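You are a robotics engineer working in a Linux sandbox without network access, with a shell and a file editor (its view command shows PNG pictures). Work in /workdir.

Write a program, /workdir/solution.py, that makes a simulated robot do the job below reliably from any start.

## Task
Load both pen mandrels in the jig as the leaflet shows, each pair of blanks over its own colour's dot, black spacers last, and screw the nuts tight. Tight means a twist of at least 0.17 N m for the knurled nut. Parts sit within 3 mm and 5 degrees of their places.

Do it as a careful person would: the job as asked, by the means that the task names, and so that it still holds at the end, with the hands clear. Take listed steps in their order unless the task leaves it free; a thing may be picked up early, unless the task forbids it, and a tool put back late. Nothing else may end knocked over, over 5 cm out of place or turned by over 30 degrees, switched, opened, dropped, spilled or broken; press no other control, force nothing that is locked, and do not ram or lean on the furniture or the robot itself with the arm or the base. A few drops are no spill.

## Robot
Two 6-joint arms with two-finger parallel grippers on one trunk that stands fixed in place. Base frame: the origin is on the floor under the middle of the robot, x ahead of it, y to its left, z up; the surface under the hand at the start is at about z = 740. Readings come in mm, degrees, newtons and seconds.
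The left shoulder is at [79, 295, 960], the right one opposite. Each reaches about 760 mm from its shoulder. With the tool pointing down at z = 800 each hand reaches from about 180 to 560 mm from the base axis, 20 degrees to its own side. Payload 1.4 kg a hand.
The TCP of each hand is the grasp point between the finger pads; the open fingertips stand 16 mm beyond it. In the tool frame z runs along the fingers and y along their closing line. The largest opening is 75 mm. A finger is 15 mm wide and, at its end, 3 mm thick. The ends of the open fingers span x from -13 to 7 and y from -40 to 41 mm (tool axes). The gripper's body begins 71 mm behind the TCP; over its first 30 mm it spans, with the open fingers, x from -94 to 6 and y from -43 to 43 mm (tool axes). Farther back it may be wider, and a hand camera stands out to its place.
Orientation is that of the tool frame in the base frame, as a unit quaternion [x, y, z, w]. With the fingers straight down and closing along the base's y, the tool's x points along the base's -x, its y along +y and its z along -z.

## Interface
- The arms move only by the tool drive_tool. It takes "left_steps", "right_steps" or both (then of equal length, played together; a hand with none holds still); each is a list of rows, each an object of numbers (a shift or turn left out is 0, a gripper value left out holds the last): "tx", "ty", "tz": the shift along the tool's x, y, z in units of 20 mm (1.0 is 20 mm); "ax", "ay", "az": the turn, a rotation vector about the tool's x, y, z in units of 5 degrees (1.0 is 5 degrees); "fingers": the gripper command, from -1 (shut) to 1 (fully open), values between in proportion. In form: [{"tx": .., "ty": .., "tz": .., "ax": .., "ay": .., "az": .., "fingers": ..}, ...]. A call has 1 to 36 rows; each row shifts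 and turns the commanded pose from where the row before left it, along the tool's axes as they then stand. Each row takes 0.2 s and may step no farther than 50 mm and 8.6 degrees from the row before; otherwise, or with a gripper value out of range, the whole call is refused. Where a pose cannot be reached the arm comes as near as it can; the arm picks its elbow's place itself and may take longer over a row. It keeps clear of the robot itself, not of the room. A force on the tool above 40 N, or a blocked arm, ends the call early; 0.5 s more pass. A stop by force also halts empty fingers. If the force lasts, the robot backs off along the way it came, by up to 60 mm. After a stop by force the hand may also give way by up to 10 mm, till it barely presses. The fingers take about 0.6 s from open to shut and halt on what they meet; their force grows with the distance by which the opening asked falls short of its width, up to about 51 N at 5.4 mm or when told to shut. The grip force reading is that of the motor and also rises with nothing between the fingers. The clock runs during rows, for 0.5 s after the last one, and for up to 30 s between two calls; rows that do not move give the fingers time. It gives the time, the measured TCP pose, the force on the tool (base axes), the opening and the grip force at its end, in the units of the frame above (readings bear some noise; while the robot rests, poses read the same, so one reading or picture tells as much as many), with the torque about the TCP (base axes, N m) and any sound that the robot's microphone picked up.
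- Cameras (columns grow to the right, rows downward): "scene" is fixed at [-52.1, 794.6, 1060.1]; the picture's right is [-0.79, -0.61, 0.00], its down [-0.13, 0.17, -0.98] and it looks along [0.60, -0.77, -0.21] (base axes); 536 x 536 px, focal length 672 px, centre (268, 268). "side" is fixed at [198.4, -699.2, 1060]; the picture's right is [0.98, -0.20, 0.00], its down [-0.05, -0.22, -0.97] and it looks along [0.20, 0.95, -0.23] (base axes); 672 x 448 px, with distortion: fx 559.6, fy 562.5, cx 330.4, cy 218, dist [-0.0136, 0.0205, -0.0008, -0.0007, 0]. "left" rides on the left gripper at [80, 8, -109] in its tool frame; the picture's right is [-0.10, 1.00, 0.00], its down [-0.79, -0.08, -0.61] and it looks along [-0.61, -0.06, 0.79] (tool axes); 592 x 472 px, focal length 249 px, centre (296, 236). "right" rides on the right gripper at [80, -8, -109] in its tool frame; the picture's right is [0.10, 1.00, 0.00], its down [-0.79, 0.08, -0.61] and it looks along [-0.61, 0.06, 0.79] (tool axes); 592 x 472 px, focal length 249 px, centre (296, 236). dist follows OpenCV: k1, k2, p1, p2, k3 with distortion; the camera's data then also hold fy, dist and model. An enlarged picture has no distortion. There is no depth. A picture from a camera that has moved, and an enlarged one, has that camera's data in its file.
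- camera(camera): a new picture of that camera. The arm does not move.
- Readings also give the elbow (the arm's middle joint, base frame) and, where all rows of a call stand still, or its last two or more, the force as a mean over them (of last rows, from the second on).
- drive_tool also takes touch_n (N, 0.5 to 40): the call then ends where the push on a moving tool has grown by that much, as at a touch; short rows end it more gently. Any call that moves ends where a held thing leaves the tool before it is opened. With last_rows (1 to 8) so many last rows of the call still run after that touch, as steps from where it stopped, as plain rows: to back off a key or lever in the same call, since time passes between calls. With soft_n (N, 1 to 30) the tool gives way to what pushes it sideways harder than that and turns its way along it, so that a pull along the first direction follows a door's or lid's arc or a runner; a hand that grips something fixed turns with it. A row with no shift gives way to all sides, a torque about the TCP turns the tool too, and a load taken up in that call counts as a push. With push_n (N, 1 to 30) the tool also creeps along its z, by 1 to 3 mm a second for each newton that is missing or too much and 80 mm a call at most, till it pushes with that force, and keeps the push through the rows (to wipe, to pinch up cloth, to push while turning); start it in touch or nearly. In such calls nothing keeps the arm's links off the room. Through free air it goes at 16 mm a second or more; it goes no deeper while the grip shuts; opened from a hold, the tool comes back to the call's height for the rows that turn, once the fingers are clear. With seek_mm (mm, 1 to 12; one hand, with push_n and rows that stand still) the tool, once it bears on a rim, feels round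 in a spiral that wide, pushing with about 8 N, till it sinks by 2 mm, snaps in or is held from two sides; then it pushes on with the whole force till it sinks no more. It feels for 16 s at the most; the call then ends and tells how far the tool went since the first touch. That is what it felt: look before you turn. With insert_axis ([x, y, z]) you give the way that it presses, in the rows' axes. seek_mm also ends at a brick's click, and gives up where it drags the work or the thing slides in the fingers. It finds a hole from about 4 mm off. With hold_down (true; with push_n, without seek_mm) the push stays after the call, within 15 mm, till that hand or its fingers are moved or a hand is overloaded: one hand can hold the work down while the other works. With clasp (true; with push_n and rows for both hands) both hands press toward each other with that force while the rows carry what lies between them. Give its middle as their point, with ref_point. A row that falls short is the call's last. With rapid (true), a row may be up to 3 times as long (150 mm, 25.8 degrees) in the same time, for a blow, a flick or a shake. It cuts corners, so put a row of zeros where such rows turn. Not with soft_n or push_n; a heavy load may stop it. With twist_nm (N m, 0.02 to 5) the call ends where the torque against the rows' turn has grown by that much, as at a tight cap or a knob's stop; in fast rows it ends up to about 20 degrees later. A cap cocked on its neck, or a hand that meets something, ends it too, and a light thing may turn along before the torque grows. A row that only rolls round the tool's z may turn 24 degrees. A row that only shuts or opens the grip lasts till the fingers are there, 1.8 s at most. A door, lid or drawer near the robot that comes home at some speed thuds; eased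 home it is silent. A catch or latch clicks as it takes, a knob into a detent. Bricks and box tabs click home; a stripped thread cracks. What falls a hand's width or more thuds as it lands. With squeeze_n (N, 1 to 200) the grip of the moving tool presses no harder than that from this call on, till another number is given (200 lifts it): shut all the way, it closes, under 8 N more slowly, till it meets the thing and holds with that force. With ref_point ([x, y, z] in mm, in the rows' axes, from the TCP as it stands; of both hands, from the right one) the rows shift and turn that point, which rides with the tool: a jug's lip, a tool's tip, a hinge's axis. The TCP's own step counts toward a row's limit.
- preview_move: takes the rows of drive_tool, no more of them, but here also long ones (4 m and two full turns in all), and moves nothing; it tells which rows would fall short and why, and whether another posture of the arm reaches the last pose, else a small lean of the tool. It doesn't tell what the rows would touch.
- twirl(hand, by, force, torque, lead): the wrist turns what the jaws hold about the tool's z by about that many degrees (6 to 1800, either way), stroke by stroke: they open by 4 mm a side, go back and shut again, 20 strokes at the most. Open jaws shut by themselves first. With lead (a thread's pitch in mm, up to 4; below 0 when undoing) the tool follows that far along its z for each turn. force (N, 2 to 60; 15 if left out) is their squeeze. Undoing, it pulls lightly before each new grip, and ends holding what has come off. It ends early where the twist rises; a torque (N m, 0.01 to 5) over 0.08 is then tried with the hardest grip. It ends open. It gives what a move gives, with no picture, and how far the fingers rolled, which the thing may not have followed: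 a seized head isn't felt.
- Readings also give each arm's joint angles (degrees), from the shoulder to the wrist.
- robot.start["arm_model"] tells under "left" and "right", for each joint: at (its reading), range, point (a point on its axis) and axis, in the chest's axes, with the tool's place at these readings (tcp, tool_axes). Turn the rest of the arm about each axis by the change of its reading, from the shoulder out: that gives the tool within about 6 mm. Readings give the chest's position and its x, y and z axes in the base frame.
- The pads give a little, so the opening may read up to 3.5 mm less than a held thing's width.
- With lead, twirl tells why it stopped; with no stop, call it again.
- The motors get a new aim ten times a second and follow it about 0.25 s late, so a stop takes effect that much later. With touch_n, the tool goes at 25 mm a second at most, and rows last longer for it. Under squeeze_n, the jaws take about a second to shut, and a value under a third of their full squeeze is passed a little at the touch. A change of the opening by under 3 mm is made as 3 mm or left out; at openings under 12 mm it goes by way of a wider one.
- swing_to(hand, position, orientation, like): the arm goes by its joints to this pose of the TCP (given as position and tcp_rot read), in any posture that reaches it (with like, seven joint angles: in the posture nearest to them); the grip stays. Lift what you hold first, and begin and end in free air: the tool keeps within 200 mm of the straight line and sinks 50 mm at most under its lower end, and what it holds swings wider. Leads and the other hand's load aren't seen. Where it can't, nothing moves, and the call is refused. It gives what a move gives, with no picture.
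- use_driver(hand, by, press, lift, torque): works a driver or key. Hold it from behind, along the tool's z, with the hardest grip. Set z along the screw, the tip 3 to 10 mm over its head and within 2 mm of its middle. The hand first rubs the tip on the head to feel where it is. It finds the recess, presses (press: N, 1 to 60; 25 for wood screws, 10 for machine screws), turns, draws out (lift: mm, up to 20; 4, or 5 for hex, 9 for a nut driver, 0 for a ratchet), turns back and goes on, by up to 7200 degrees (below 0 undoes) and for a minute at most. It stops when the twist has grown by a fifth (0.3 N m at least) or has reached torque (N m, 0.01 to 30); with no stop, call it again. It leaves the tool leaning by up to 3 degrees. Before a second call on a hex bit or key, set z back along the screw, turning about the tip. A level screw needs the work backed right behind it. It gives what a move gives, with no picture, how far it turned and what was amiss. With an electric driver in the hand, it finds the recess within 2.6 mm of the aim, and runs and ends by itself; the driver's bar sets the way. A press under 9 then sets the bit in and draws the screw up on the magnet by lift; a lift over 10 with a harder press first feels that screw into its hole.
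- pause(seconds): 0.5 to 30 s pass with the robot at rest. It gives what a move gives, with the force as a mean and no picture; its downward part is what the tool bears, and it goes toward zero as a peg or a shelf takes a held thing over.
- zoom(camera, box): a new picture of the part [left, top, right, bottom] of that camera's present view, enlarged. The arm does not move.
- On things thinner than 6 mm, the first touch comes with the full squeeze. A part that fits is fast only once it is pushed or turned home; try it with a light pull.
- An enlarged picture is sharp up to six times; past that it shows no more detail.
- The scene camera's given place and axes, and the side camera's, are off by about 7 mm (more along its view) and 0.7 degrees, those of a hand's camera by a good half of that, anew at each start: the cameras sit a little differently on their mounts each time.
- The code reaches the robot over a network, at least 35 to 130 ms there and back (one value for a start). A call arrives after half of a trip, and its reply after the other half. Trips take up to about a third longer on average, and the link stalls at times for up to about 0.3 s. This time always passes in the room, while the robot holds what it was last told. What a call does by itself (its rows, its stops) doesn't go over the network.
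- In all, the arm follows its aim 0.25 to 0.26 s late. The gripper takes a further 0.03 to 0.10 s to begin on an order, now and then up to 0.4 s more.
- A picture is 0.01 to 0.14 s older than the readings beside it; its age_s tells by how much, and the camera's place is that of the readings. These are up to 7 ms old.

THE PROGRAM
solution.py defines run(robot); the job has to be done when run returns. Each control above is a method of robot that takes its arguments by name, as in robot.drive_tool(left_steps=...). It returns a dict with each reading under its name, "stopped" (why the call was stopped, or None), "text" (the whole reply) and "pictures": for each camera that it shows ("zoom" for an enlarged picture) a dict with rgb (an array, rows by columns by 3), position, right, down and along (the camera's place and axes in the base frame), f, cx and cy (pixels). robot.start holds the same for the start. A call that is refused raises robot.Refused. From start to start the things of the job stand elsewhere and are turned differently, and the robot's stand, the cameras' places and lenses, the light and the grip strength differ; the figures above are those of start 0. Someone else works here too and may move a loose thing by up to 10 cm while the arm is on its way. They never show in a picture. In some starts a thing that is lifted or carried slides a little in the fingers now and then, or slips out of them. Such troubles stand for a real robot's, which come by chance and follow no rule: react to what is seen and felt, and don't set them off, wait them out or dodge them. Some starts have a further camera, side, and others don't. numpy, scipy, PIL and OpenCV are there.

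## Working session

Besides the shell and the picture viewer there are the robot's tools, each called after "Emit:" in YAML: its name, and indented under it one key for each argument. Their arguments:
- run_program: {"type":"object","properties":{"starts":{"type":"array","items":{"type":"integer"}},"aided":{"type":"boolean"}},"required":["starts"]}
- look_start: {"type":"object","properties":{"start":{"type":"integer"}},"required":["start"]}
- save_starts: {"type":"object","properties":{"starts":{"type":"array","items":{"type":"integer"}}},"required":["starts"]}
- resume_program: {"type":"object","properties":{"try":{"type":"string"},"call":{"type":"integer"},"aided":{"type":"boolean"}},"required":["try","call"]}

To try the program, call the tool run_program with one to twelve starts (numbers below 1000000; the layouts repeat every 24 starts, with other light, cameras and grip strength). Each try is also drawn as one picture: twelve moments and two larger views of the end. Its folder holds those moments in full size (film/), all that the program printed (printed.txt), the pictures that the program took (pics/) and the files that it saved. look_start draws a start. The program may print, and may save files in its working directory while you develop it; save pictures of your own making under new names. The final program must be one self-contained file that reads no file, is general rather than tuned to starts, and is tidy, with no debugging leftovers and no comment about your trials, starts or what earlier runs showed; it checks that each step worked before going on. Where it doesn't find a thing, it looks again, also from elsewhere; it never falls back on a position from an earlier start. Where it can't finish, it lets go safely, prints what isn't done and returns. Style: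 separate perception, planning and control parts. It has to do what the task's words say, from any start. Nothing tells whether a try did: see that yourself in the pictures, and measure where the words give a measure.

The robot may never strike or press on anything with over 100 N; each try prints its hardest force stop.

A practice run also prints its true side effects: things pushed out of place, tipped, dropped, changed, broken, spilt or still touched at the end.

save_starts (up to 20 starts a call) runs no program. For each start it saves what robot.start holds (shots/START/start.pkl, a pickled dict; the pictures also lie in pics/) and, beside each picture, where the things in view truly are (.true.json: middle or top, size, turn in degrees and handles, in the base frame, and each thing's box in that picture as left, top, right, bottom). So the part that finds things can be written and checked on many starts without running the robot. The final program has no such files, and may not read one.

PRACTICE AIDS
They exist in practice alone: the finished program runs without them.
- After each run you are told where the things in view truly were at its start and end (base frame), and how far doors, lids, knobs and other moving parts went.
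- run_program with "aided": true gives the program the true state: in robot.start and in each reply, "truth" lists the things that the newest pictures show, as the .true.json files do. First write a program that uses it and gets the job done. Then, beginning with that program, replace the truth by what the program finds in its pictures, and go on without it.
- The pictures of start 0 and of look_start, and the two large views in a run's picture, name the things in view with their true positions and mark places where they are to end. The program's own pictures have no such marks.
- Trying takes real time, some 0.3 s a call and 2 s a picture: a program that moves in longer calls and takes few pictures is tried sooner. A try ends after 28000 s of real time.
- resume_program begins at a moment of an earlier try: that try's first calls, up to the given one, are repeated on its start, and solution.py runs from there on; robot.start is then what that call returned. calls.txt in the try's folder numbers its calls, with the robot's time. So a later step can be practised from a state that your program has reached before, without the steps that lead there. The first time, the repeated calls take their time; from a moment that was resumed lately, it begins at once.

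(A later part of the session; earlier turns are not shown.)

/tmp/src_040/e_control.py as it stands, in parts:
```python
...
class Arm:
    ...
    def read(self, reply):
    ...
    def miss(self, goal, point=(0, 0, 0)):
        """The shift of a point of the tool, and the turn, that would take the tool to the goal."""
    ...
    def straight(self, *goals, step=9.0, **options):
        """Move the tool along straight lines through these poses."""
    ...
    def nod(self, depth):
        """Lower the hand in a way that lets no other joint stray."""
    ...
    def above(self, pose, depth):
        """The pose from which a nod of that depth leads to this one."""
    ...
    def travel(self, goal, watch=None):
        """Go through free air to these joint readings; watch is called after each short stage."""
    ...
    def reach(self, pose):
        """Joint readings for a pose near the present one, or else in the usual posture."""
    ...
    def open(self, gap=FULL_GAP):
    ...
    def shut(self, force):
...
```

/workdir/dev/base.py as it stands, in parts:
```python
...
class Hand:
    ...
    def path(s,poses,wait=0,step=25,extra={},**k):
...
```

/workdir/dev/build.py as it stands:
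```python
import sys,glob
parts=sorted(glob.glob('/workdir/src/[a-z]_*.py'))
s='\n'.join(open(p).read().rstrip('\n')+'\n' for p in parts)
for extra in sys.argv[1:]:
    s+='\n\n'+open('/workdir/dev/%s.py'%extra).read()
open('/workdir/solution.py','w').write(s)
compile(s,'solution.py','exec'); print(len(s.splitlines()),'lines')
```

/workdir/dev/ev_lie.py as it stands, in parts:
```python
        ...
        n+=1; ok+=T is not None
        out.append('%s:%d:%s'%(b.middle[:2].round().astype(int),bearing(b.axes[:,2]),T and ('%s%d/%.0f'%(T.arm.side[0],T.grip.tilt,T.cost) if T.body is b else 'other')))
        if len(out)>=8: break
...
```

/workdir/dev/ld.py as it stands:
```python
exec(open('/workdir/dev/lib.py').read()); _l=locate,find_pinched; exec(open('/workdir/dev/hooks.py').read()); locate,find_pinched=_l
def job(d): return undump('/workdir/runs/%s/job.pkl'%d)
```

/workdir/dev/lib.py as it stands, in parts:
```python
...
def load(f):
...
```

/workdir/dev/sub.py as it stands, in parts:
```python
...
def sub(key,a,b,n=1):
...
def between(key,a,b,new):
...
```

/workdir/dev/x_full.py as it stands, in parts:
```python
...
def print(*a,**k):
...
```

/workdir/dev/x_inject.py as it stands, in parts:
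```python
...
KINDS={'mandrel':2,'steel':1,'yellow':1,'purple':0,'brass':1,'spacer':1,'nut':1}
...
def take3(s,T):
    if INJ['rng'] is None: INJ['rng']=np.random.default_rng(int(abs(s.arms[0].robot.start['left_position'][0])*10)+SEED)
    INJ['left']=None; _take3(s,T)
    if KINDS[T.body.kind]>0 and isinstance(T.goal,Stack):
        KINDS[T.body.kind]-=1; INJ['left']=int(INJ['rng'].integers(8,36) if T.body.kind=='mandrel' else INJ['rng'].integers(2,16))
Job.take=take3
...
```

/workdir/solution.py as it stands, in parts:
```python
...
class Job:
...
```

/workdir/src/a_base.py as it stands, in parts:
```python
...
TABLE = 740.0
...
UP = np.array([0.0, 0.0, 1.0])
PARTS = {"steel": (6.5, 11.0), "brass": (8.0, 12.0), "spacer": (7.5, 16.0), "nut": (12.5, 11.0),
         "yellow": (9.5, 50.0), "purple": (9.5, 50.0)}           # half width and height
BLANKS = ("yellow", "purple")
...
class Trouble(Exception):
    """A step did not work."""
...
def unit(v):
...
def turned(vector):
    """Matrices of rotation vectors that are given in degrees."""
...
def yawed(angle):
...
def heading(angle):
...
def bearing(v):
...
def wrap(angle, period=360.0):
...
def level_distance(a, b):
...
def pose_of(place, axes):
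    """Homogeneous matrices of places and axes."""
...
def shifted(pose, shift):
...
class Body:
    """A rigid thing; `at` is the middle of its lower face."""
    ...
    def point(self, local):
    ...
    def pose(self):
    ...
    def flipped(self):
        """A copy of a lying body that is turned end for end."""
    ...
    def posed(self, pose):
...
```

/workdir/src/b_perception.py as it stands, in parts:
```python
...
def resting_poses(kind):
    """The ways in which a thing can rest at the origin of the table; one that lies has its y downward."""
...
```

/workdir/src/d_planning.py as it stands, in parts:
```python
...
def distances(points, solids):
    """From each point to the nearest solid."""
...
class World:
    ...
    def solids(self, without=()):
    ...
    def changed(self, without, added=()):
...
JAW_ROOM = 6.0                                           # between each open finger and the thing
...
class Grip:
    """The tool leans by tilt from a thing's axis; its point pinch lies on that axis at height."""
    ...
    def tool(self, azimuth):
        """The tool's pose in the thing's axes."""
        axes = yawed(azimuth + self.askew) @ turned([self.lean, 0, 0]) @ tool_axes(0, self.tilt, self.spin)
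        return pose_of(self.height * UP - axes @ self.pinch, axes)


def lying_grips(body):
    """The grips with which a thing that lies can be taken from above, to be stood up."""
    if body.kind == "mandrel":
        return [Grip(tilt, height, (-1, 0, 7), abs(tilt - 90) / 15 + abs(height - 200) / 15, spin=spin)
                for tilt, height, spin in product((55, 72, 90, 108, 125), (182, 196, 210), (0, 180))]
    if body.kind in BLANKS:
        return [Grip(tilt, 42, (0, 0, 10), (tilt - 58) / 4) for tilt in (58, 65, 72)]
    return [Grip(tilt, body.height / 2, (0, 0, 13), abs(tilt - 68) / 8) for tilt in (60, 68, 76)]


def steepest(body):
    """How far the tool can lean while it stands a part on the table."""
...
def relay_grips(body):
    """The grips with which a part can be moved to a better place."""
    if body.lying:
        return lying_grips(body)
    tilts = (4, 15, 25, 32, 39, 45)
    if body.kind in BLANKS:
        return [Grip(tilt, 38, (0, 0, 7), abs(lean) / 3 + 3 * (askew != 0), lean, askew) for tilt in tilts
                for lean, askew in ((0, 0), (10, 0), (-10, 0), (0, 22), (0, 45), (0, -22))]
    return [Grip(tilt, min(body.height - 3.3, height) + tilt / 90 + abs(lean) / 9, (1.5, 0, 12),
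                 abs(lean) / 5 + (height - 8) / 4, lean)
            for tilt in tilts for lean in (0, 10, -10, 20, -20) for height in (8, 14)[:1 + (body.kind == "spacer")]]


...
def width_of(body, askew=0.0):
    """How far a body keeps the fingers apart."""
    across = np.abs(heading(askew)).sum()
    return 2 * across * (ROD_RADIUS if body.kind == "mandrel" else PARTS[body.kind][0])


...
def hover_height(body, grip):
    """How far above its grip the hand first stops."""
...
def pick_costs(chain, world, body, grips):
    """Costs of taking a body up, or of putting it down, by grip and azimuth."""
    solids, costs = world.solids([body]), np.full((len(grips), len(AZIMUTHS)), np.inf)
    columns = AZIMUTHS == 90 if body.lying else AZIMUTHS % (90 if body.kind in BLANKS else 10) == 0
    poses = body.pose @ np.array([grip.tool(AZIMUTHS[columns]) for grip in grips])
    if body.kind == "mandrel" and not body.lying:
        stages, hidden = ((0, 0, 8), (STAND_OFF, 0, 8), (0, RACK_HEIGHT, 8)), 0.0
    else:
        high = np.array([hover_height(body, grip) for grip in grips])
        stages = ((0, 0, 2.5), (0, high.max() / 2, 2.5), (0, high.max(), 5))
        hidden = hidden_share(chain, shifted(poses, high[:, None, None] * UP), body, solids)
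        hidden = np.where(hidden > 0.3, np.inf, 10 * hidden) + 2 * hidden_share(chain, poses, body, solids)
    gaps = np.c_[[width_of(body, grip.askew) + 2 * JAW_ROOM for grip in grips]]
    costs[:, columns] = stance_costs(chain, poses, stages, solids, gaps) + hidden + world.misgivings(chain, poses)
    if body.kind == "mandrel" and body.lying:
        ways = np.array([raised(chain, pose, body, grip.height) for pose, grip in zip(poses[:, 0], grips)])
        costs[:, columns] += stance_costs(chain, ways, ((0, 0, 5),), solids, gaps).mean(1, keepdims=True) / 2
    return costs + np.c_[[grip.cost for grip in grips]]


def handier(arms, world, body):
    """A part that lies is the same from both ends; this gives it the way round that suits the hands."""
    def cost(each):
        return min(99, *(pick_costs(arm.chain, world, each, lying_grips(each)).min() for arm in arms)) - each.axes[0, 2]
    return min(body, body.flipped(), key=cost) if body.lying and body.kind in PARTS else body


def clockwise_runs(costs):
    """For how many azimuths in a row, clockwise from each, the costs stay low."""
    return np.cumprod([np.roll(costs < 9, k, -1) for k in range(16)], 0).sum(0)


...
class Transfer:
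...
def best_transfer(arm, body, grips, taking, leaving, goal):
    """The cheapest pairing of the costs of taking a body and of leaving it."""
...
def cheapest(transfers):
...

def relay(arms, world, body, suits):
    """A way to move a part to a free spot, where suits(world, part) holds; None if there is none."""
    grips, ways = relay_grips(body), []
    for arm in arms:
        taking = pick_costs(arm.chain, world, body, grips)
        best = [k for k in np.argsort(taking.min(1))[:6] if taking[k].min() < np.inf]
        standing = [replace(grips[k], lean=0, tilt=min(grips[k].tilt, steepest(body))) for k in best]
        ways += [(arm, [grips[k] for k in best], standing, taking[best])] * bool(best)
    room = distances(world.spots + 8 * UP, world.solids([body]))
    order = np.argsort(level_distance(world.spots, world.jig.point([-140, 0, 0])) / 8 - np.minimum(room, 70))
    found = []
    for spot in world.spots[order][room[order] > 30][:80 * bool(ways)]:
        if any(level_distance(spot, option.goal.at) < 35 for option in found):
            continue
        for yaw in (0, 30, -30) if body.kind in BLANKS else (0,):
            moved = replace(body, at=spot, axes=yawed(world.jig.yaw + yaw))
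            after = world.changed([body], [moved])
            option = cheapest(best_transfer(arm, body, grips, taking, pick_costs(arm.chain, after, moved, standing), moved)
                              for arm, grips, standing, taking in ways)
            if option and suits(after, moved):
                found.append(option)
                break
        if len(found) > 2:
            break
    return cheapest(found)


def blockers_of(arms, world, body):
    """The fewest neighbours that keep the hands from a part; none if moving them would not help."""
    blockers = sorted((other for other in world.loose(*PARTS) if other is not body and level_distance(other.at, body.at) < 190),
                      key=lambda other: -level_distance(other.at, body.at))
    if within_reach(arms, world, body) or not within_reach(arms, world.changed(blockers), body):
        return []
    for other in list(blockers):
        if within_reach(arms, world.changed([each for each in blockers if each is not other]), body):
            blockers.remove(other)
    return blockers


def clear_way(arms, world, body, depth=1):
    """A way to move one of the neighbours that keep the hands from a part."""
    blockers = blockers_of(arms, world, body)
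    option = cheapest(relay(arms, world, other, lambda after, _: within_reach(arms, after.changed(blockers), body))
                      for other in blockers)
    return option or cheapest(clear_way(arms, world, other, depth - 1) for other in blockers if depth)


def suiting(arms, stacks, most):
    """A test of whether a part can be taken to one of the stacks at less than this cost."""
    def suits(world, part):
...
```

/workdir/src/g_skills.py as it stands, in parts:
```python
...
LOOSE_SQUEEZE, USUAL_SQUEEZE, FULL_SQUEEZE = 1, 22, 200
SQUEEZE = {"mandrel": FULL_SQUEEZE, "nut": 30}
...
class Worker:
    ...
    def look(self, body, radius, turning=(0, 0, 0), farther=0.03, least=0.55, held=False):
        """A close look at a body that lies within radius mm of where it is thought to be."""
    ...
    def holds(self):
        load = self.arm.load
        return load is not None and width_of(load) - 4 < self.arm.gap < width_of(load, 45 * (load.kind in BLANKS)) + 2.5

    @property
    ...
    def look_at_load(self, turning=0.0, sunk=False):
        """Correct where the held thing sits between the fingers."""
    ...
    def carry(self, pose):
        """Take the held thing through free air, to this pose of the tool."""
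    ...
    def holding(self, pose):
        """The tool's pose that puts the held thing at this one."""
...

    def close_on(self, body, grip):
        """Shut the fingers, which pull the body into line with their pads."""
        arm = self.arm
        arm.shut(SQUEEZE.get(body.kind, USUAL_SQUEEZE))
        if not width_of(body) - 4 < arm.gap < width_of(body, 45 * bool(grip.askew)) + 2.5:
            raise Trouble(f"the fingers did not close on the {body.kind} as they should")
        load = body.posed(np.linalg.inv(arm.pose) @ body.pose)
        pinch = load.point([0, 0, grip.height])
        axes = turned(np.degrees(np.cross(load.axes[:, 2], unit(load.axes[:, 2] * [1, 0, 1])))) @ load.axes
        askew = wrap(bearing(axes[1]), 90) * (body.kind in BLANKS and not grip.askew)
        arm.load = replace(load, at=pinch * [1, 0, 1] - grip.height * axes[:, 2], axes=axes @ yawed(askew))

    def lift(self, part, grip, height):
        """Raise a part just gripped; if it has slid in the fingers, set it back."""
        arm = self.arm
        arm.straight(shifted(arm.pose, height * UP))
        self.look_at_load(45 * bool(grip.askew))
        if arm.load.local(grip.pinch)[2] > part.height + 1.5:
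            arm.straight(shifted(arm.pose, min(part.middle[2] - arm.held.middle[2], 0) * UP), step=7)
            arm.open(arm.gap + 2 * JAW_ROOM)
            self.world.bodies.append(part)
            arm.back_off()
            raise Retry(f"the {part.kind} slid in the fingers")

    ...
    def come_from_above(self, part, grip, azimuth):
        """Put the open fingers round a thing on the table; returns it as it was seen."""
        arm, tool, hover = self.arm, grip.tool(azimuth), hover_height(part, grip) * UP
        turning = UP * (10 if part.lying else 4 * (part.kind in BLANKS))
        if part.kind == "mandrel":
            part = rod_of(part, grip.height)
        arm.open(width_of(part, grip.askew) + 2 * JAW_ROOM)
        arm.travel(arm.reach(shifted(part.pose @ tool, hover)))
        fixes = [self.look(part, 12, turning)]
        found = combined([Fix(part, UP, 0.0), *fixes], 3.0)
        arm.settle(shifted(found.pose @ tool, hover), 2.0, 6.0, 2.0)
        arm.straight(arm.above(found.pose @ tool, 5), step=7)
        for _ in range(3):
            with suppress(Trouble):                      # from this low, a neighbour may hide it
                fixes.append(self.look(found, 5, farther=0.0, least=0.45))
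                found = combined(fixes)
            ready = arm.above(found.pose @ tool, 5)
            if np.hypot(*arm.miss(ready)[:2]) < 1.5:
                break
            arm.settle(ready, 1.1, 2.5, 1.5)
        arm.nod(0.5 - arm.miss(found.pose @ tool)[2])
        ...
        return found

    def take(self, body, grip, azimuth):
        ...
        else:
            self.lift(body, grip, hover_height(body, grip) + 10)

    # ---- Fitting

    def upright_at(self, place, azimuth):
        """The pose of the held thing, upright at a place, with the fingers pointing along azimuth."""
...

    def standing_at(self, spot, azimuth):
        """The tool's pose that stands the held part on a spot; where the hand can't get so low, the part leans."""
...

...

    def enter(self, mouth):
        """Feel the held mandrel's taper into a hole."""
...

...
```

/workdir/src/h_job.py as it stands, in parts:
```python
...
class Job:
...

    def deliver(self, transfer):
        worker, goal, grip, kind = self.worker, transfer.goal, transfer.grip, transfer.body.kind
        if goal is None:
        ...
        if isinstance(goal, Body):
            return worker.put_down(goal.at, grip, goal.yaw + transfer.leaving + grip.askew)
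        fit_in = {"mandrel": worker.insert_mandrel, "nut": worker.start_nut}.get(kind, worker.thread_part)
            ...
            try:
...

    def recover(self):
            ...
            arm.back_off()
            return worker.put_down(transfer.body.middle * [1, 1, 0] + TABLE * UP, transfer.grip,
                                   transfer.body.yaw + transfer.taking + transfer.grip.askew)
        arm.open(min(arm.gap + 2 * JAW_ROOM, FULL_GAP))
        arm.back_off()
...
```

```bash
cd /workdir; cp -r src /tmp/src_041; cat dev/sub.py; cat > /tmp/e1.py <<'EOF'
import sys; sys.path.insert(0,'/workdir/dev'); from sub import *
sub('d','''        return pose_of(self.height * UP - axes @ self.pinch, axes)
''','''        return pose_of(self.height * UP - axes @ self.pinch, axes)

    @property
    def endwise(self):
        return abs(self.spin) == 90

    def opening(self, body):
        """The gap with which the fingers come to a body."""
        return (body.height if self.endwise else width_of(body, self.askew)) + 2 * JAW_ROOM
''')
sub('d','''    return [Grip(tilt, body.height / 2, (0, 0, 13), abs(tilt - 68) / 8) for tilt in (60, 68, 76)]
''','''    return [Grip(tilt, body.height / 2, (0, 0, 13), abs(tilt - 68) / 8 + abs(askew) / 6, askew=askew)
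            for tilt, askew in product((60, 68, 76), (0, 15, -15))]


def shifting_grips(body):
    """The grips, across it or by its ends, with which a part that lies can be moved as it lies."""
    grip, grips = partial(Grip, height=body.height / 2, pinch=(1.5, 0, 10 if body.kind in BLANKS else 12)), []
    for side, lean in product((1, -1), (-25, -12, 0, 14, 28, 42)):
        grips += [grip(90, cost=1 + abs(lean) / 20, askew=side * lean, spin=side * 90)]
        grips += [grip(90 + side * lean, cost=abs(lean) / 20 + abs(askew) / 6, askew=askew, spin=90 - side * 90)
                  for askew in ((0,) if body.kind in BLANKS else (0, 18, -18))]
    return grips
''')
sub('d','''    """The grips with which a part can be moved to a better place."""
    if body.lying:
        return lying_grips(body)
''','''    """The grips with which a part can be moved to a better place."""
    if body.lying:
        return shifting_grips(body)
''')
sub('d','''    across = np.abs(heading(askew)).sum()
''','''    across = np.abs(heading(askew * (body.kind in BLANKS))).sum()
''')
sub('d','''[[width_of(body, grip.askew) + 2 * JAW_ROOM for grip in grips]]''','''[[grip.opening(body) for grip in grips]]''')
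between('d','def handier(','def clockwise_runs(','''def standing_cost(arms, world, part):
    """What it costs to take a part that lies, so that it can be stood up."""
    return min(99, *(pick_costs(arm.chain, world, part, lying_grips(part)).min() for arm in arms))


def handier(arms, world, body):
    """A part that lies is the same from both ends; this gives it the way round that suits the hands."""
    ways_round = [body, body.flipped()] if body.lying and body.kind in PARTS else []
    return min(ways_round, key=partial(standing_cost, arms, world), default=body)


''')
between('d','def relay(','def blockers_of(','''def placings(world, body, spot, upright):
    """Ways to put a part down on a spot."""
    if upright:
        return [replace(body, at=spot, axes=yawed(world.jig.yaw + yaw)) for yaw in (0, 30, -30)[:1 + 2 * (body.kind in BLANKS)]]
    return [body.moved((spot - body.middle) * [1, 1, 0], yaw * UP) for yaw in (0, 50, -50, 100, -100, 150, -150)]


def relay(arms, world, body, suits, upright=True):
    """A way to move a part to a free spot, where suits(world, part) holds; None if there is none."""
    grips, ways = lying_grips(body) if body.lying and upright else relay_grips(body), []
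    for arm in arms:
        taking = pick_costs(arm.chain, world, body, grips)
        best = [k for k in np.argsort(taking.min(1))[:6] if taking[k].min() < np.inf]
        leaving = [replace(grips[k], lean=0, tilt=min(grips[k].tilt, steepest(body))) if upright else grips[k] for k in best]
        ways += [(arm, [grips[k] for k in best], leaving, taking[best])] * bool(best)
    room = distances(world.spots + 8 * UP, world.solids([body]))
    order = np.argsort(level_distance(world.spots, world.jig.point([-140, 0, 0])) / 8 - np.minimum(room, 70))
    found = []
    for spot in world.spots[order][room[order] > 30][:80 * bool(ways)]:
        if any(level_distance(spot, option.goal.middle) < 35 for option in found):
            continue
        for moved in placings(world, body, spot, upright):
            after = world.changed([body], [moved])
            option = cheapest(best_transfer(arm, body, grips, taking, pick_costs(arm.chain, after, moved, leaving), moved)
                              for arm, grips, leaving, taking in ways)
            if option and suits(after, moved):
                found.append(option)
                break
        if len(found) > 2:
            break
    return cheapest(found)


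''')
sub('d','''            return option
    return cheapest(clear_way(arms, world, body) for body in bodies)
''','''            return option
    return (cheapest(relay(arms, world, body, lambda after, part: standing_cost(arms, after, part) < 6, upright=False)
                     for body in bodies if body.lying) or cheapest(clear_way(arms, world, body) for body in bodies))
''')
sub('g','''        return load is not None and width_of(load) - 4 < self.arm.gap < width_of(load, 45 * (load.kind in BLANKS)) + 2.5
''','''        return load is not None and self.arm.gap > min(width_of(load), load.height) - 4
''')
between('g','    def close_on(','    def lift(','''    def close_on(self, body, grip):
        """Shut the fingers, which pull the body into line with their pads."""
        arm = self.arm
        arm.shut(SQUEEZE.get(body.kind, USUAL_SQUEEZE))
        least, most = [body.height if grip.endwise else width_of(body, askew) for askew in (0, 45 * bool(grip.askew))]
        if not least - 4 < arm.gap < most + 2.5:
            raise Trouble(f"the fingers did not close on the {body.kind} as they should")
        arm.load = load = body.posed(np.linalg.inv(arm.pose) @ body.pose)
        if not grip.endwise:
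            pinch = load.point([0, 0, grip.height])
            axes = turned(np.degrees(np.cross(load.axes[:, 2], unit(load.axes[:, 2] * [1, 0, 1])))) @ load.axes
            askew = wrap(bearing(axes[1]), 90) * (body.kind in BLANKS and not grip.askew)
            arm.load = replace(load, at=pinch * [1, 0, 1] - grip.height * axes[:, 2], axes=axes @ yawed(askew))

''')
sub('g','''        arm.open(width_of(part, grip.askew) + 2 * JAW_ROOM)
        arm.travel(arm.reach(shifted(part.pose @ tool, hover)))''','''        arm.open(grip.opening(part))
        arm.travel(arm.reach(shifted(part.pose @ tool, hover)))''')
sub('g','''        else:
            self.lift(body, grip, hover_height(body, grip) + 10)
''','''        elif body.lying:
            arm.straight(shifted(arm.pose, (hover_height(body, grip) + 10) * UP))
        else:
            self.lift(body, grip, hover_height(body, grip) + 10)
''')
between('g','    def standing_at(','    def enter(','''    def resting_at(self, place, grip, azimuth):
        """The tool's pose that rests the held part at a place; where the hand can't get so low, the part leans."""
        if place.lying:
            return place.pose @ grip.tool(azimuth)
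        azimuth += place.yaw + grip.askew
        tool = self.holding(self.upright_at(np.zeros(3), azimuth))
        lean = max(np.degrees(np.arccos(-tool[2, 2])) - steepest(place), 0)
        return pose_of(place.at + PARTS[place.kind][0] * np.sin(np.radians(lean)) * UP, turned(lean * heading(azimuth + 90))) @ tool

    def put_down(self, place, grip, azimuth):
        """Leave the held part on the table, as place shows it; returns it as it should now stand."""
        arm, hover = self.arm, (place.height - grip.height + 27) * UP
        self.carry(shifted(self.resting_at(place, grip, azimuth), hover))
        with suppress(Unseen):                           # the table stops it in any case
            self.look_at_load()
        goal = self.resting_at(place, grip, azimuth)
        arm.straight(arm.above(goal, 6), step=7)
        arm.nod((1.5 if place.lying else 3) - arm.miss(goal)[2])
        part = Body(place.kind, arm.held.at * [1, 1, 0] + TABLE * UP, yawed(arm.held.yaw))
        arm.open(grip.opening(part))
        arm.straight(shifted(arm.pose, hover), step=7)
        return part

    def see_standing(self, part):
        found = self.look(part, 9, 6 * UP * (part.kind in BLANKS)).body
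        self.world.bodies.append(replace(found, at=found.at * [1, 1, 0] + TABLE * UP))

''')
sub('h','''    def deliver(self, transfer):
''','''    def put_down(self, place, azimuth):
        """A part that has lain may roll or tip back, so it is left to be searched for."""
        part, self.lost = self.worker.put_down(place, self.transfer.grip, azimuth), place.at
        if not self.transfer.body.lying:
            self.worker.see_standing(part)

    def deliver(self, transfer):
''')
sub('h','''worker.put_down(goal.at, grip, goal.yaw + transfer.leaving + grip.askew)''','''self.put_down(goal, transfer.leaving)''')
sub('h','''            return worker.put_down(transfer.body.middle * [1, 1, 0] + TABLE * UP, transfer.grip,
                                   transfer.body.yaw + transfer.taking + transfer.grip.askew)
''','''            return self.put_down(transfer.body, transfer.taking)
''')
EOF
python3 /tmp/e1.py; cat > /tmp/t.py <<'EOF'
exec(open('/workdir/dev/ld.py').read())
b=resting_poses('steel')[0]
for g in shifting_grips(b):
    if g.askew in (0,42,-42) :
        P=b.pose@g.tool(90.); print(g.tilt,g.askew,g.spin,'lean away from camera %.0f'%np.degrees(np.arcsin(-P[2,0])),'y',P[:3,1].round(2))
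EOF
python3 /tmp/t.py
```

```text
import glob
def sub(key,a,b,n=1):
    path=glob.glob('/workdir/src/%s_*.py'%key)[0] if len(key)==1 else key
    s=open(path).read(); assert a in s,(path,a); open(path,'w').write(s.replace(a,b,n))
def between(key,a,b,new):
    path=glob.glob('/workdir/src/%s_*.py'%key)[0] if len(key)==1 else key
    s=open(path).read(); i=s.index(a); j=s.index(b,i) if b else len(s); open(path,'w').write(s[:i]+new+s[j:])
65 0 0 lean away from camera -25 y [-1.  0. -0.]
78 0 0 lean away from camera -12 y [-1.  0. -0.]
90 0 90 lean away from camera 0 y [-0.  1.  0.]
90 0 0 lean away from camera 0 y [-1.  0. -0.]
104 0 0 lean away from camera 14 y [-1.  0. -0.]
118 0 0 lean away from camera 28 y [-1.  0. -0.]
90 42 90 lean away from camera -42 y [-0.  1.  0.]
132 0 0 lean away from camera 42 y [-1.  0. -0.]
115 0 180 lean away from camera -25 y [1. 0. 0.]
102 0 180 lean away from camera -12 y [1. 0. 0.]
90 0 -90 lean away from camera -0 y [-0. -1. -0.]
90 0 180 lean away from camera -0 y [1. 0. 0.]
76 0 180 lean away from camera 14 y [1. 0. 0.]
62 0 180 lean away from camera 28 y [1. 0. 0.]
90 -42 -90 lean away from camera -42 y [-0. -1. -0.]
48 0 180 lean away from camera 42 y [1. 0. 0.]
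```

```bash
cd /workdir; sed -i 's/askew=side \* lean, spin=side \* 90/askew=-side * lean, spin=side * 90/' src/d_planning.py; sed -i "s/T.grip.tilt,T.cost) if T.body is b/T.grip.tilt,T.cost)+('L' if T.goal is not None and T.goal.lying else '') if T.body is b/" dev/ev_lie.py; for k in steel yellow nut; do time python3 dev/ev_lie.py $k 040_start7 040_start14 040_start16 040_start19 040_start10; done
```

```text
040_start7 [552 -47]:71:r132/9L [325 -133]:1:other [362 -204]:-124:r90/6L [316 -126]:0:other [484 -209]:-103:r68/4 [359 109]:134:r68/10 [283 -124]:60:r76/7 [515 -116]:-67:r76/8
040_start14 [616 -215]:123:r60/9 [696 -110]:25:r132/19L [483 -179]:18:r90/4L [642 105]:37:other [557 186]:-10:l118/7L [625 -205]:122:r68/10 [502 229]:178:l62/7L [383 -80]:-134:l68/9
040_start16 [436 -66]:154:r68/14 [405 129]:61:l60/9 [430  53]:-133:l76/10 [402 -113]:42:r76/8 [602 214]:-146:other [563 282]:177:l62/7L [567 297]:-134:l62/7L [571 226]:-105:None
040_start19 [504 -162]:-138:r90/6L [440 -243]:22:r76/6 [587 -126]:8:r118/7L [528 -176]:60:r104/5L [444 145]:117:l76/5L [547 -207]:-87:r68/4 [431  -2]:134:r68/4 [361 129]:-99:l68/4
040_start10 [487 -168]:-158:r62/7L [451 179]:162:r68/18 [500 -158]:-39:r68/11 [475 267]:-136:l76/5L [618  89]:-52:None [531 264]:117:l90/4L [467 267]:-79:l76/11 [429 316]:157:l90/9L
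38 of 40
040_start7 [558 -28]:71:None [351 -220]:-124:r90/6L [373  95]:-45:l90/7L [293 -107]:60:r90/4L [508 -98]:-67:r72/14 [268  73]:-86:l65/9 [522 -252]:18:r104/5L [377  77]:37:l90/9L
040_start14 [576 182]:-10:l118/7L [636 -221]:122:r58/12 [482 230]:178:l76/7L [369 -94]:-134:r90/4L [419 -137]:154:r58/5 [537 -179]:42:r104/5L [563 203]:177:l62/7L [514 203]:-134:l90/9L
040_start16 [549 -75]:-138:r48/10L [482 -131]:-157:l90/11L [446  -3]:8:l90/7L [438 -39]:60:l90/7L [475 262]:117:l58/5 [607 -106]:-87:r90/11L [418 111]:134:l90/8L [543 313]:173:None
040_start19 [365 149]:-99:l58/5 [389 -255]:-158:r90/6L [634 -18]:89:None [387 202]:-51:l90/4L [597 -157]:3:r118/7L [501 176]:-67:l90/11L [470  -6]:127:r65/15 [456 -112]:-166:l58/8
040_start10 [470 248]:-79:l90/4L [368  53]:72:l58/5 [442 197]:141:l76/5L [375 221]:-73:l58/4 [463 144]:103:l58/6 [449  53]:-112:l65/10 [397 -140]:-174:l58/10 [470 251]:-35:l90/4L
37 of 40
040_start7 [552 -47]:71:r132/9L [362 -204]:-124:r90/6L [316 -126]:0:r90/11L [484 -209]:-103:r68/4 [359 109]:134:r68/10 [283 -124]:60:r90/6L [515 -116]:-67:r68/7 [316 -275]:123:r68/12
040_start14 [696 -110]:25:r132/19L [483 -179]:18:r90/4L [557 186]:-10:l118/7L [625 -205]:122:r68/10 [502 229]:178:l62/8L [383 -80]:-134:l68/9 [436 -146]:-25:r76/6 [522 -193]:42:r104/5L
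040_start16 [602 214]:-146:l90/12L [563 282]:177:l76/5L [567 297]:-134:l62/7L [564 -62]:-138:r48/10L [500 -123]:-157:l76/17 [428 -56]:60:l76/12 [484 245]:117:l68/7 [607 -87]:-87:r68/13
040_start19 [431  -2]:134:r68/4 [361 129]:-99:l68/4 [403 -220]:12:r68/5 [395 -223]:-14:r68/4 [375 218]:-51:l68/4 [578 -158]:3:r118/7L [493 194]:-67:l90/10L [458   9]:127:r68/9
040_start10 [531 264]:117:l90/4L [467 267]:-79:l76/11 [429 316]:157:l90/8L [362  34]:72:l90/8L [457 185]:141:l76/6L [380 202]:-73:l68/4 [458 163]:103:l68/7 [442  35]:-112:l68/6
40 of 40
real	0m21.510s
user	0m22.640s
sys	0m0.440s

real	0m15.886s
user	0m15.977s
sys	0m0.096s

real	0m17.892s
user	0m18.031s
sys	0m0.060s
```

```bash
cd /workdir; sed -i "s/INJ\['rng'\].integers(2,16)/INJ['rng'].integers(2,26)/" dev/x_inject.py; cat > dev/x_k1.py <<'EOF'
KINDS.update(mandrel=0,steel=3,yellow=1,purple=1,brass=1,spacer=1,nut=1); Job.MOST_SETBACKS=40
EOF
python3 dev/build.py hooks x_full x_inject x_k1; python3 -m pyflakes solution.py 2>/dev/null | head; cat dev/det.sh
```

```text
3182 lines
#!/bin/bash
# details of a run, without the looks at the load that found nothing new
grep -v '^ *\(File\|~\|\^\|raise\|<run\|self\.\|fix =\|found =\|return\|arm\.\|$\)' /workdir/runs/$1/detail.txt | sed 's/  */ /g; s/ lean 0.0 askew 0.0//; s/\[ /[/g; s/ \]/]/g; s/np\.\(float64\|True_\|False_\)/\1/g; s/array//g' | grep -vE '^ load \[(-?[01]\.[0-9]? ?){3}\] \[(-?[01]\.[0-9]? ?){3}\] 0\.[6-9]|still lacks' | cut -c1-150
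```

Emit:
run_program:
  starts: [25,27,29,31,33,35,45,47]

```text
start 25: the program ran to its end; ended at 662 s after 390 calls; force stops 0; side effects: none; picture: runs/041_start25/film.png
truly, at the start (base frame, mm): pen mandrel middle [486.0, 250.0, 871.0], turned -90.0 degrees; steel bushing middle [405.0, -113.0, 745.0], turned -97.0 degrees; purple pen blank middle [593.0, 15.0, 765.0], turned -11.0 degrees; brass bushing middle [404.0, -44.0, 746.0], turned -16.0 degrees; purple pen blank middle [385.0, 220.0, 765.0], turned -44.0 degrees; steel bushing middle [393.0, 95.0, 745.0], turned 90.0 degrees; black spacer middle [444.0, -259.0, 748.0], turned 51.0 degrees; pen mandrel middle [554.0, 250.0, 871.0], turned -90.0 degrees; steel bushing middle [303.0, -62.0, 745.0], turned -12.0 degrees; yellow pen blank middle [443.0, -153.0, 765.0], turned 100.0 degrees; brass bushing middle [344.0, -154.0, 746.0], turned -154.0 degrees; yellow pen blank middle [405.0, 56.0, 765.0], turned -41.0 degrees; steel bushing middle [578.0, -23.0, 745.0], turned -145.0 degrees; black spacer middle [386.0, -186.0, 748.0], turned 126.0 degrees; knurled nut middle [435.0, -208.0, 745.0], turned -114.0 degrees; knurled nut middle [281.0, -286.0, 745.0], turned 158.0 degrees
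truly, at the end (base frame, mm): pen mandrel middle [490.0, 55.0, 871.0], turned -90.0 degrees; steel bushing middle [405.0, -113.0, 745.0], turned -97.0 degrees; purple pen blank middle [334.0, 2.0, 765.0], turned 0.0 degrees; brass bushing middle [404.0, -44.0, 746.0], turned -16.0 degrees; purple pen blank middle [385.0, 220.0, 765.0], turned -44.0 degrees; steel bushing middle [393.0, 95.0, 745.0], turned 90.0 degrees; black spacer middle [444.0, -259.0, 748.0], turned 51.0 degrees; pen mandrel middle [490.0, -55.0, 871.0], turned -147.0 degrees; steel bushing middle [465.0, -59.0, 813.0], turned -32.0 degrees; yellow pen blank middle [443.0, -153.0, 765.0], turned 100.0 degrees; brass bushing middle [344.0, -154.0, 746.0], turned -154.0 degrees; yellow pen blank middle [405.0, 56.0, 765.0], turned -41.0 degrees; steel bushing middle [578.0, -23.0, 745.0], turned -145.0 degrees; black spacer middle [386.0, -186.0, 748.0], turned 126.0 degrees; knurled nut middle [435.0, -208.0, 745.0], turned -114.0 degrees; knurled nut middle [281.0, -286.0, 745.0], turned 158.0 degrees
The job is not done: a thing is not found again (steel).
calls 390 setbacks 2 t 662 real 412 [1, 1] [False, False]

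start 27: the program ran to its end; ended at 986 s after 550 calls; force stops 0; side effects: none; picture: runs/041_start27/film.png
truly, at the start (base frame, mm): pen mandrel middle [486.0, 200.0, 871.0], turned -90.0 degrees; steel bushing middle [608.0, -273.0, 745.0], turned 39.0 degrees; purple pen blank middle [623.0, 215.0, 765.0], turned -19.0 degrees; brass bushing middle [594.0, 17.0, 746.0], turned -144.0 degrees; purple pen blank middle [522.0, 105.0, 765.0], turned -113.0 degrees; steel bushing middle [398.0, -51.0, 745.0], turned 32.0 degrees; black spacer middle [369.0, -306.0, 748.0], turned -65.0 degrees; pen mandrel middle [554.0, 200.0, 871.0], turned -90.0 degrees; steel bushing middle [634.0, 51.0, 745.0], turned -38.0 degrees; yellow pen blank middle [390.0, -98.0, 765.0], turned 171.0 degrees; brass bushing middle [276.0, -91.0, 746.0], turned -77.0 degrees; yellow pen blank middle [316.0, 188.0, 765.0], turned 6.0 degrees; steel bushing middle [441.0, -263.0, 745.0], turned 129.0 degrees; black spacer middle [569.0, -230.0, 748.0], turned 178.0 degrees; knurled nut middle [306.0, -232.0, 745.0], turned 23.0 degrees; knurled nut middle [423.0, -214.0, 745.0], turned 133.0 degrees
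truly, at the end (base frame, mm): pen mandrel middle [490.0, -105.0, 871.0], turned -148.0 degrees; steel bushing middle [608.0, -273.0, 745.0], turned 39.0 degrees; purple pen blank middle [623.0, 215.0, 765.0], turned -19.0 degrees; brass bushing middle [594.0, 17.0, 746.0], turned -144.0 degrees; purple pen blank middle [522.0, 105.0, 765.0], turned -113.0 degrees; steel bushing middle [490.0, 5.0, 829.0], turned 59.0 degrees; black spacer middle [369.0, -306.0, 748.0], turned -65.0 degrees; pen mandrel middle [490.0, 5.0, 871.0], turned -153.0 degrees; steel bushing middle [634.0, 51.0, 745.0], turned -38.0 degrees; yellow pen blank middle [5.0, 187.0, 55.0], turned 131.0 degrees; brass bushing middle [276.0, -91.0, 746.0], turned -77.0 degrees; yellow pen blank middle [316.0, 188.0, 765.0], turned 6.0 degrees; steel bushing middle [490.0, -105.0, 829.0], turned 147.0 degrees; black spacer middle [569.0, -230.0, 748.0], turned 178.0 degrees; knurled nut middle [306.0, -232.0, 745.0], turned 23.0 degrees; knurled nut middle [423.0, -214.0, 745.0], turned 133.0 degrees
The job is not done: a thing is not found again (yellow).
calls 550 setbacks 6 t 986 real 579 [2, 2] [False, False]

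start 29: the program ran to its end; ended at 1182 s after 698 calls; force stops 0; side effects: none; picture: runs/041_start29/film.png
truly, at the start (base frame, mm): pen mandrel middle [486.0, 200.0, 871.0], turned -90.0 degrees; steel bushing middle [592.0, -183.0, 745.0], turned -151.0 degrees; purple pen blank middle [324.0, -73.0, 765.0], turned 102.0 degrees; brass bushing middle [387.0, -93.0, 746.0], turned -80.0 degrees; purple pen blank middle [412.0, 134.0, 765.0], turned 61.0 degrees; steel bushing middle [573.0, 30.0, 745.0], turned 22.0 degrees; black spacer middle [336.0, -294.0, 748.0], turned 31.0 degrees; pen mandrel middle [554.0, 200.0, 871.0], turned -90.0 degrees; steel bushing middle [399.0, 22.0, 745.0], turned -27.0 degrees; yellow pen blank middle [325.0, 201.0, 765.0], turned 143.0 degrees; brass bushing middle [366.0, -39.0, 746.0], turned -163.0 degrees; yellow pen blank middle [547.0, 278.0, 765.0], turned 120.0 degrees; steel bushing middle [470.0, -206.0, 745.0], turned 174.0 degrees; black spacer middle [294.0, -115.0, 748.0], turned 64.0 degrees; knurled nut middle [427.0, -306.0, 745.0], turned -51.0 degrees; knurled nut middle [584.0, -109.0, 745.0], turned 103.0 degrees
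truly, at the end (base frame, mm): pen mandrel middle [490.0, 5.0, 871.0], turned -90.0 degrees; steel bushing middle [490.0, -105.0, 829.0], turned -141.0 degrees; purple pen blank middle [490.0, 5.0, 860.0], turned 179.0 degrees; brass bushing middle [490.0, 5.0, 891.0], turned -83.0 degrees; purple pen blank middle [504.0, 69.0, 749.0], turned 87.0 degrees; steel bushing middle [573.0, 30.0, 745.0], turned 22.0 degrees; black spacer middle [336.0, -294.0, 748.0], turned 31.0 degrees; pen mandrel middle [490.0, -105.0, 871.0], turned -148.0 degrees; steel bushing middle [422.0, -69.0, 746.0], turned 63.0 degrees; yellow pen blank middle [490.0, -105.0, 860.0], turned 93.0 degrees; brass bushing middle [490.0, -105.0, 891.0], turned 177.0 degrees; yellow pen blank middle [490.0, -105.0, 922.0], turned -90.0 degrees; steel bushing middle [490.0, 5.0, 829.0], turned 128.0 degrees; black spacer middle [294.0, -115.0, 748.0], turned 64.0 degrees; knurled nut middle [427.0, -306.0, 745.0], turned -51.0 degrees; knurled nut middle [584.0, -109.0, 745.0], turned 103.0 degrees
The job is not done: no hand can get at the next part.
calls 698 setbacks 7 t 1181 real 659 [4, 5] [False, False]

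start 31: the program ran to its end; ended at 855 s after 557 calls; force stops 0; side effects: none; picture: runs/041_start31/film.png
truly, at the start (base frame, mm): pen mandrel middle [436.0, 200.0, 871.0], turned -90.0 degrees; steel bushing middle [564.0, -232.0, 745.0], turned 40.0 degrees; purple pen blank middle [298.0, 67.0, 765.0], turned 80.0 degrees; brass bushing middle [528.0, 49.0, 746.0], turned 37.0 degrees; purple pen blank middle [341.0, -163.0, 765.0], turned -99.0 degrees; steel bushing middle [248.0, 154.0, 745.0], turned 144.0 degrees; black spacer middle [351.0, -307.0, 748.0], turned 100.0 degrees; pen mandrel middle [504.0, 200.0, 871.0], turned -90.0 degrees; steel bushing middle [299.0, -27.0, 745.0], turned -40.0 degrees; yellow pen blank middle [293.0, 115.0, 765.0], turned 123.0 degrees; brass bushing middle [304.0, -302.0, 746.0], turned -123.0 degrees; yellow pen blank middle [544.0, -20.0, 765.0], turned 178.0 degrees; steel bushing middle [286.0, -78.0, 745.0], turned -7.0 degrees; black spacer middle [352.0, -118.0, 748.0], turned 58.0 degrees; knurled nut middle [258.0, -118.0, 745.0], turned 78.0 degrees; knurled nut middle [523.0, -178.0, 745.0], turned 153.0 degrees
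truly, at the end (base frame, mm): pen mandrel middle [440.0, -105.0, 871.0], turned -150.0 degrees; steel bushing middle [575.0, -186.0, 745.0], turned 37.0 degrees; purple pen blank middle [298.0, 67.0, 765.0], turned 80.0 degrees; brass bushing middle [528.0, 49.0, 746.0], turned 37.0 degrees; purple pen blank middle [341.0, -163.0, 765.0], turned -99.0 degrees; steel bushing middle [248.0, 154.0, 745.0], turned 144.0 degrees; black spacer middle [351.0, -307.0, 748.0], turned 100.0 degrees; pen mandrel middle [440.0, 5.0, 871.0], turned -150.0 degrees; steel bushing middle [396.0, -45.0, 754.0], turned -27.0 degrees; yellow pen blank middle [293.0, 115.0, 765.0], turned 123.0 degrees; brass bushing middle [304.0, -302.0, 746.0], turned -123.0 degrees; yellow pen blank middle [544.0, -20.0, 765.0], turned 178.0 degrees; steel bushing middle [283.0, -78.0, 746.0], turned -131.0 degrees; black spacer middle [352.0, -118.0, 748.0], turned 58.0 degrees; knurled nut middle [258.0, -118.0, 745.0], turned 78.0 degrees; knurled nut middle [523.0, -178.0, 745.0], turned 153.0 degrees
The job is not done: a thing is not found again (steel).
calls 557 setbacks 4 t 855 real 558 [1, 1] [False, False]

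start 33: the program ran to its end; ended at 2478 s after 1493 calls; force stops 0; side effects: none; picture: runs/041_start33/film.png
truly, at the start (base frame, mm): pen mandrel middle [486.0, 200.0, 871.0], turned -90.0 degrees; steel bushing middle [600.0, -50.0, 745.0], turned -65.0 degrees; purple pen blank middle [630.0, 288.0, 765.0], turned -79.0 degrees; brass bushing middle [530.0, -274.0, 746.0], turned -96.0 degrees; purple pen blank middle [320.0, 12.0, 765.0], turned 105.0 degrees; steel bushing middle [344.0, -29.0, 745.0], turned 119.0 degrees; black spacer middle [323.0, -230.0, 748.0], turned 116.0 degrees; pen mandrel middle [554.0, 200.0, 871.0], turned -90.0 degrees; steel bushing middle [295.0, -193.0, 745.0], turned 23.0 degrees; yellow pen blank middle [289.0, 149.0, 765.0], turned -87.0 degrees; brass bushing middle [408.0, 60.0, 746.0], turned 108.0 degrees; yellow pen blank middle [391.0, 246.0, 765.0], turned 153.0 degrees; steel bushing middle [373.0, -72.0, 745.0], turned 36.0 degrees; black spacer middle [561.0, 21.0, 748.0], turned -34.0 degrees; knurled nut middle [379.0, -139.0, 745.0], turned 88.0 degrees; knurled nut middle [675.0, -243.0, 745.0], turned -64.0 degrees
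truly, at the end (base frame, mm): pen mandrel middle [490.0, 5.0, 871.0], turned -90.0 degrees; steel bushing middle [490.0, 5.0, 829.0], turned -38.0 degrees; purple pen blank middle [490.0, 5.0, 922.0], turned -91.0 degrees; purple pen blank middle [490.0, 5.0, 860.0], turned 0.0 degrees; steel bushing middle [490.0, -105.0, 829.0], turned 71.0 degrees; black spacer middle [490.0, 5.0, 966.0], turned 72.0 degrees; pen mandrel middle [490.0, -105.0, 871.0], turned -151.0 degrees; steel bushing middle [490.0, -105.0, 952.0], turned 43.0 degrees; yellow pen blank middle [490.0, -105.0, 860.0], turned -177.0 degrees; brass bushing middle [490.0, -105.0, 891.0], turned 89.0 degrees; yellow pen blank middle [490.0, -105.0, 922.0], turned 180.0 degrees; steel bushing middle [490.0, 5.0, 952.0], turned -113.0 degrees; black spacer middle [490.0, -105.0, 965.0], turned -91.0 degrees; knurled nut middle [489.0, -105.0, 979.0], turned -177.0 degrees; knurled nut middle [675.0, -243.0, 745.0], turned -64.0 degrees; wooden apple middle [350.0, 560.0, 769.0], turned 90.0 degrees
The job is not done: a thing is not found again (nut).
calls 1493 setbacks 14 t 2478 real 1297 [7, 7] [False, False]

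start 35: the program ran to its end; ended at 2287 s after 1353 calls; force stops 0; side effects: none; picture: runs/041_start35/film.png
truly, at the start (base frame, mm): pen mandrel middle [436.0, 250.0, 871.0], turned -90.0 degrees; steel bushing middle [569.0, -19.0, 745.0], turned -83.0 degrees; purple pen blank middle [304.0, -138.0, 765.0], turned -109.0 degrees; brass bushing middle [232.0, -175.0, 746.0], turned -163.0 degrees; purple pen blank middle [504.0, 359.0, 765.0], turned 124.0 degrees; steel bushing middle [344.0, -231.0, 745.0], turned -106.0 degrees; black spacer middle [402.0, -216.0, 748.0], turned -76.0 degrees; pen mandrel middle [504.0, 250.0, 871.0], turned -90.0 degrees; steel bushing middle [360.0, 213.0, 745.0], turned -87.0 degrees; yellow pen blank middle [576.0, 324.0, 765.0], turned 21.0 degrees; brass bushing middle [330.0, -75.0, 746.0], turned 177.0 degrees; yellow pen blank middle [321.0, -16.0, 765.0], turned -30.0 degrees; steel bushing middle [490.0, -196.0, 745.0], turned 123.0 degrees; black spacer middle [531.0, -67.0, 748.0], turned -29.0 degrees; knurled nut middle [368.0, -122.0, 745.0], turned -87.0 degrees; knurled nut middle [595.0, -115.0, 745.0], turned -150.0 degrees
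truly, at the end (base frame, mm): pen mandrel middle [440.0, 55.0, 871.0], turned -89.0 degrees; steel bushing middle [440.0, -55.0, 952.0], turned -107.0 degrees; purple pen blank middle [440.0, 55.0, 922.0], turned 0.0 degrees; brass bushing middle [440.0, 55.0, 891.0], turned 37.0 degrees; purple pen blank middle [440.0, 55.0, 860.0], turned 93.0 degrees; steel bushing middle [440.0, -55.0, 829.0], turned -107.0 degrees; black spacer middle [440.0, -55.0, 965.0], turned -55.0 degrees; pen mandrel middle [440.0, -55.0, 871.0], turned -148.0 degrees; steel bushing middle [440.0, 55.0, 829.0], turned -96.0 degrees; yellow pen blank middle [440.0, -55.0, 922.0], turned 90.0 degrees; brass bushing middle [440.0, -55.0, 891.0], turned -121.0 degrees; yellow pen blank middle [440.0, -55.0, 860.0], turned -85.0 degrees; steel bushing middle [440.0, 55.0, 952.0], turned -143.0 degrees; black spacer middle [440.0, 55.0, 966.0], turned -61.0 degrees; knurled nut middle [440.0, -55.0, 979.0], turned 111.0 degrees; knurled nut middle [595.0, -115.0, 745.0], turned -150.0 degrees
The job is not done: a thing is not found again (nut).
calls 1353 setbacks 14 t 2287 real 1195 [7, 7] [False, False]

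start 45: the program ran to its end; ended at 3098 s after 1749 calls; force stops 0; side effects: none; picture: runs/041_start45/film.png
truly, at the start (base frame, mm): pen mandrel middle [436.0, 300.0, 871.0], turned -90.0 degrees; steel bushing middle [432.0, -157.0, 745.0], turned -42.0 degrees; purple pen blank middle [570.0, 11.0, 765.0], turned -150.0 degrees; brass bushing middle [360.0, -122.0, 746.0], turned 167.0 degrees; purple pen blank middle [571.0, 63.0, 765.0], turned -169.0 degrees; steel bushing middle [389.0, 236.0, 745.0], turned 164.0 degrees; black spacer middle [368.0, -50.0, 748.0], turned -149.0 degrees; pen mandrel middle [504.0, 300.0, 871.0], turned -90.0 degrees; steel bushing middle [488.0, -83.0, 745.0], turned 105.0 degrees; yellow pen blank middle [531.0, 71.0, 765.0], turned -141.0 degrees; brass bushing middle [331.0, 114.0, 746.0], turned -61.0 degrees; yellow pen blank middle [300.0, 33.0, 765.0], turned -54.0 degrees; steel bushing middle [545.0, -36.0, 745.0], turned 13.0 degrees; black spacer middle [272.0, -45.0, 748.0], turned -60.0 degrees; knurled nut middle [328.0, -165.0, 745.0], turned -24.0 degrees; knurled nut middle [223.0, -229.0, 745.0], turned 112.0 degrees
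truly, at the end (base frame, mm): pen mandrel middle [440.0, -5.0, 871.0], turned -154.0 degrees; steel bushing middle [440.0, 105.0, 952.0], turned -61.0 degrees; purple pen blank middle [440.0, 105.0, 860.0], turned 176.0 degrees; brass bushing middle [440.0, 105.0, 891.0], turned -178.0 degrees; purple pen blank middle [440.0, 105.0, 922.0], turned -94.0 degrees; steel bushing middle [440.0, -5.0, 829.0], turned 121.0 degrees; black spacer middle [440.0, -5.0, 966.0], turned -148.0 degrees; pen mandrel middle [440.0, 105.0, 870.0], turned -93.0 degrees; steel bushing middle [440.0, -5.0, 952.0], turned 45.0 degrees; yellow pen blank middle [440.0, -5.0, 922.0], turned -94.0 degrees; brass bushing middle [440.0, -5.0, 891.0], turned -74.0 degrees; yellow pen blank middle [440.0, -5.0, 860.0], turned -2.0 degrees; steel bushing middle [440.0, 105.0, 829.0], turned 21.0 degrees; black spacer middle [440.0, 105.0, 966.0], turned 75.0 degrees; knurled nut middle [440.0, -5.0, 979.0], turned 160.0 degrees; knurled nut middle [440.0, 105.0, 979.0], turned -173.0 degrees
Both mandrels are loaded and their nuts are tight.
calls 1749 setbacks 12 t 3098 real 1683 [8, 8] [True, True]

start 47: the program ran to its end; ended at 734 s after 437 calls; force stops 0; side effects: none; picture: runs/041_start47/film.png
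truly, at the start (base frame, mm): pen mandrel middle [536.0, 300.0, 871.0], turned -90.0 degrees; steel bushing middle [663.0, -193.0, 745.0], turned -109.0 degrees; purple pen blank middle [561.0, 207.0, 765.0], turned 54.0 degrees; brass bushing middle [389.0, 72.0, 746.0], turned 102.0 degrees; purple pen blank middle [689.0, 116.0, 765.0], turned 57.0 degrees; steel bushing middle [637.0, 99.0, 745.0], turned -63.0 degrees; black spacer middle [464.0, -76.0, 748.0], turned -164.0 degrees; pen mandrel middle [604.0, 300.0, 871.0], turned -90.0 degrees; steel bushing middle [370.0, -109.0, 745.0], turned -176.0 degrees; yellow pen blank middle [445.0, 243.0, 765.0], turned 129.0 degrees; brass bushing middle [423.0, 103.0, 746.0], turned -171.0 degrees; yellow pen blank middle [730.0, 327.0, 765.0], turned 57.0 degrees; steel bushing middle [515.0, -114.0, 745.0], turned -80.0 degrees; black spacer middle [611.0, -63.0, 748.0], turned 12.0 degrees; knurled nut middle [546.0, -232.0, 745.0], turned 117.0 degrees; knurled nut middle [349.0, -19.0, 745.0], turned -94.0 degrees
truly, at the end (base frame, mm): pen mandrel middle [540.0, 105.0, 871.0], turned -90.0 degrees; steel bushing middle [663.0, -193.0, 745.0], turned -109.0 degrees; purple pen blank middle [561.0, 207.0, 765.0], turned 54.0 degrees; brass bushing middle [389.0, 72.0, 746.0], turned 102.0 degrees; purple pen blank middle [689.0, 116.0, 765.0], turned 57.0 degrees; steel bushing middle [497.0, 19.0, 754.0], turned -55.0 degrees; black spacer middle [464.0, -76.0, 748.0], turned -164.0 degrees; pen mandrel middle [540.0, -5.0, 871.0], turned -147.0 degrees; steel bushing middle [370.0, -109.0, 745.0], turned -176.0 degrees; yellow pen blank middle [445.0, 243.0, 765.0], turned 129.0 degrees; brass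 bushing middle [423.0, 103.0, 746.0], turned -171.0 degrees; yellow pen blank middle [730.0, 327.0, 765.0], turned 57.0 degrees; steel bushing middle [515.0, -114.0, 745.0], turned -80.0 degrees; black spacer middle [611.0, -63.0, 748.0], turned 12.0 degrees; knurled nut middle [546.0, -232.0, 745.0], turned 117.0 degrees; knurled nut middle [349.0, -19.0, 745.0], turned -94.0 degrees
The job is not done: a thing is not found again (steel).
calls 437 setbacks 3 t 734 real 462 [1, 1] [False, False]
```

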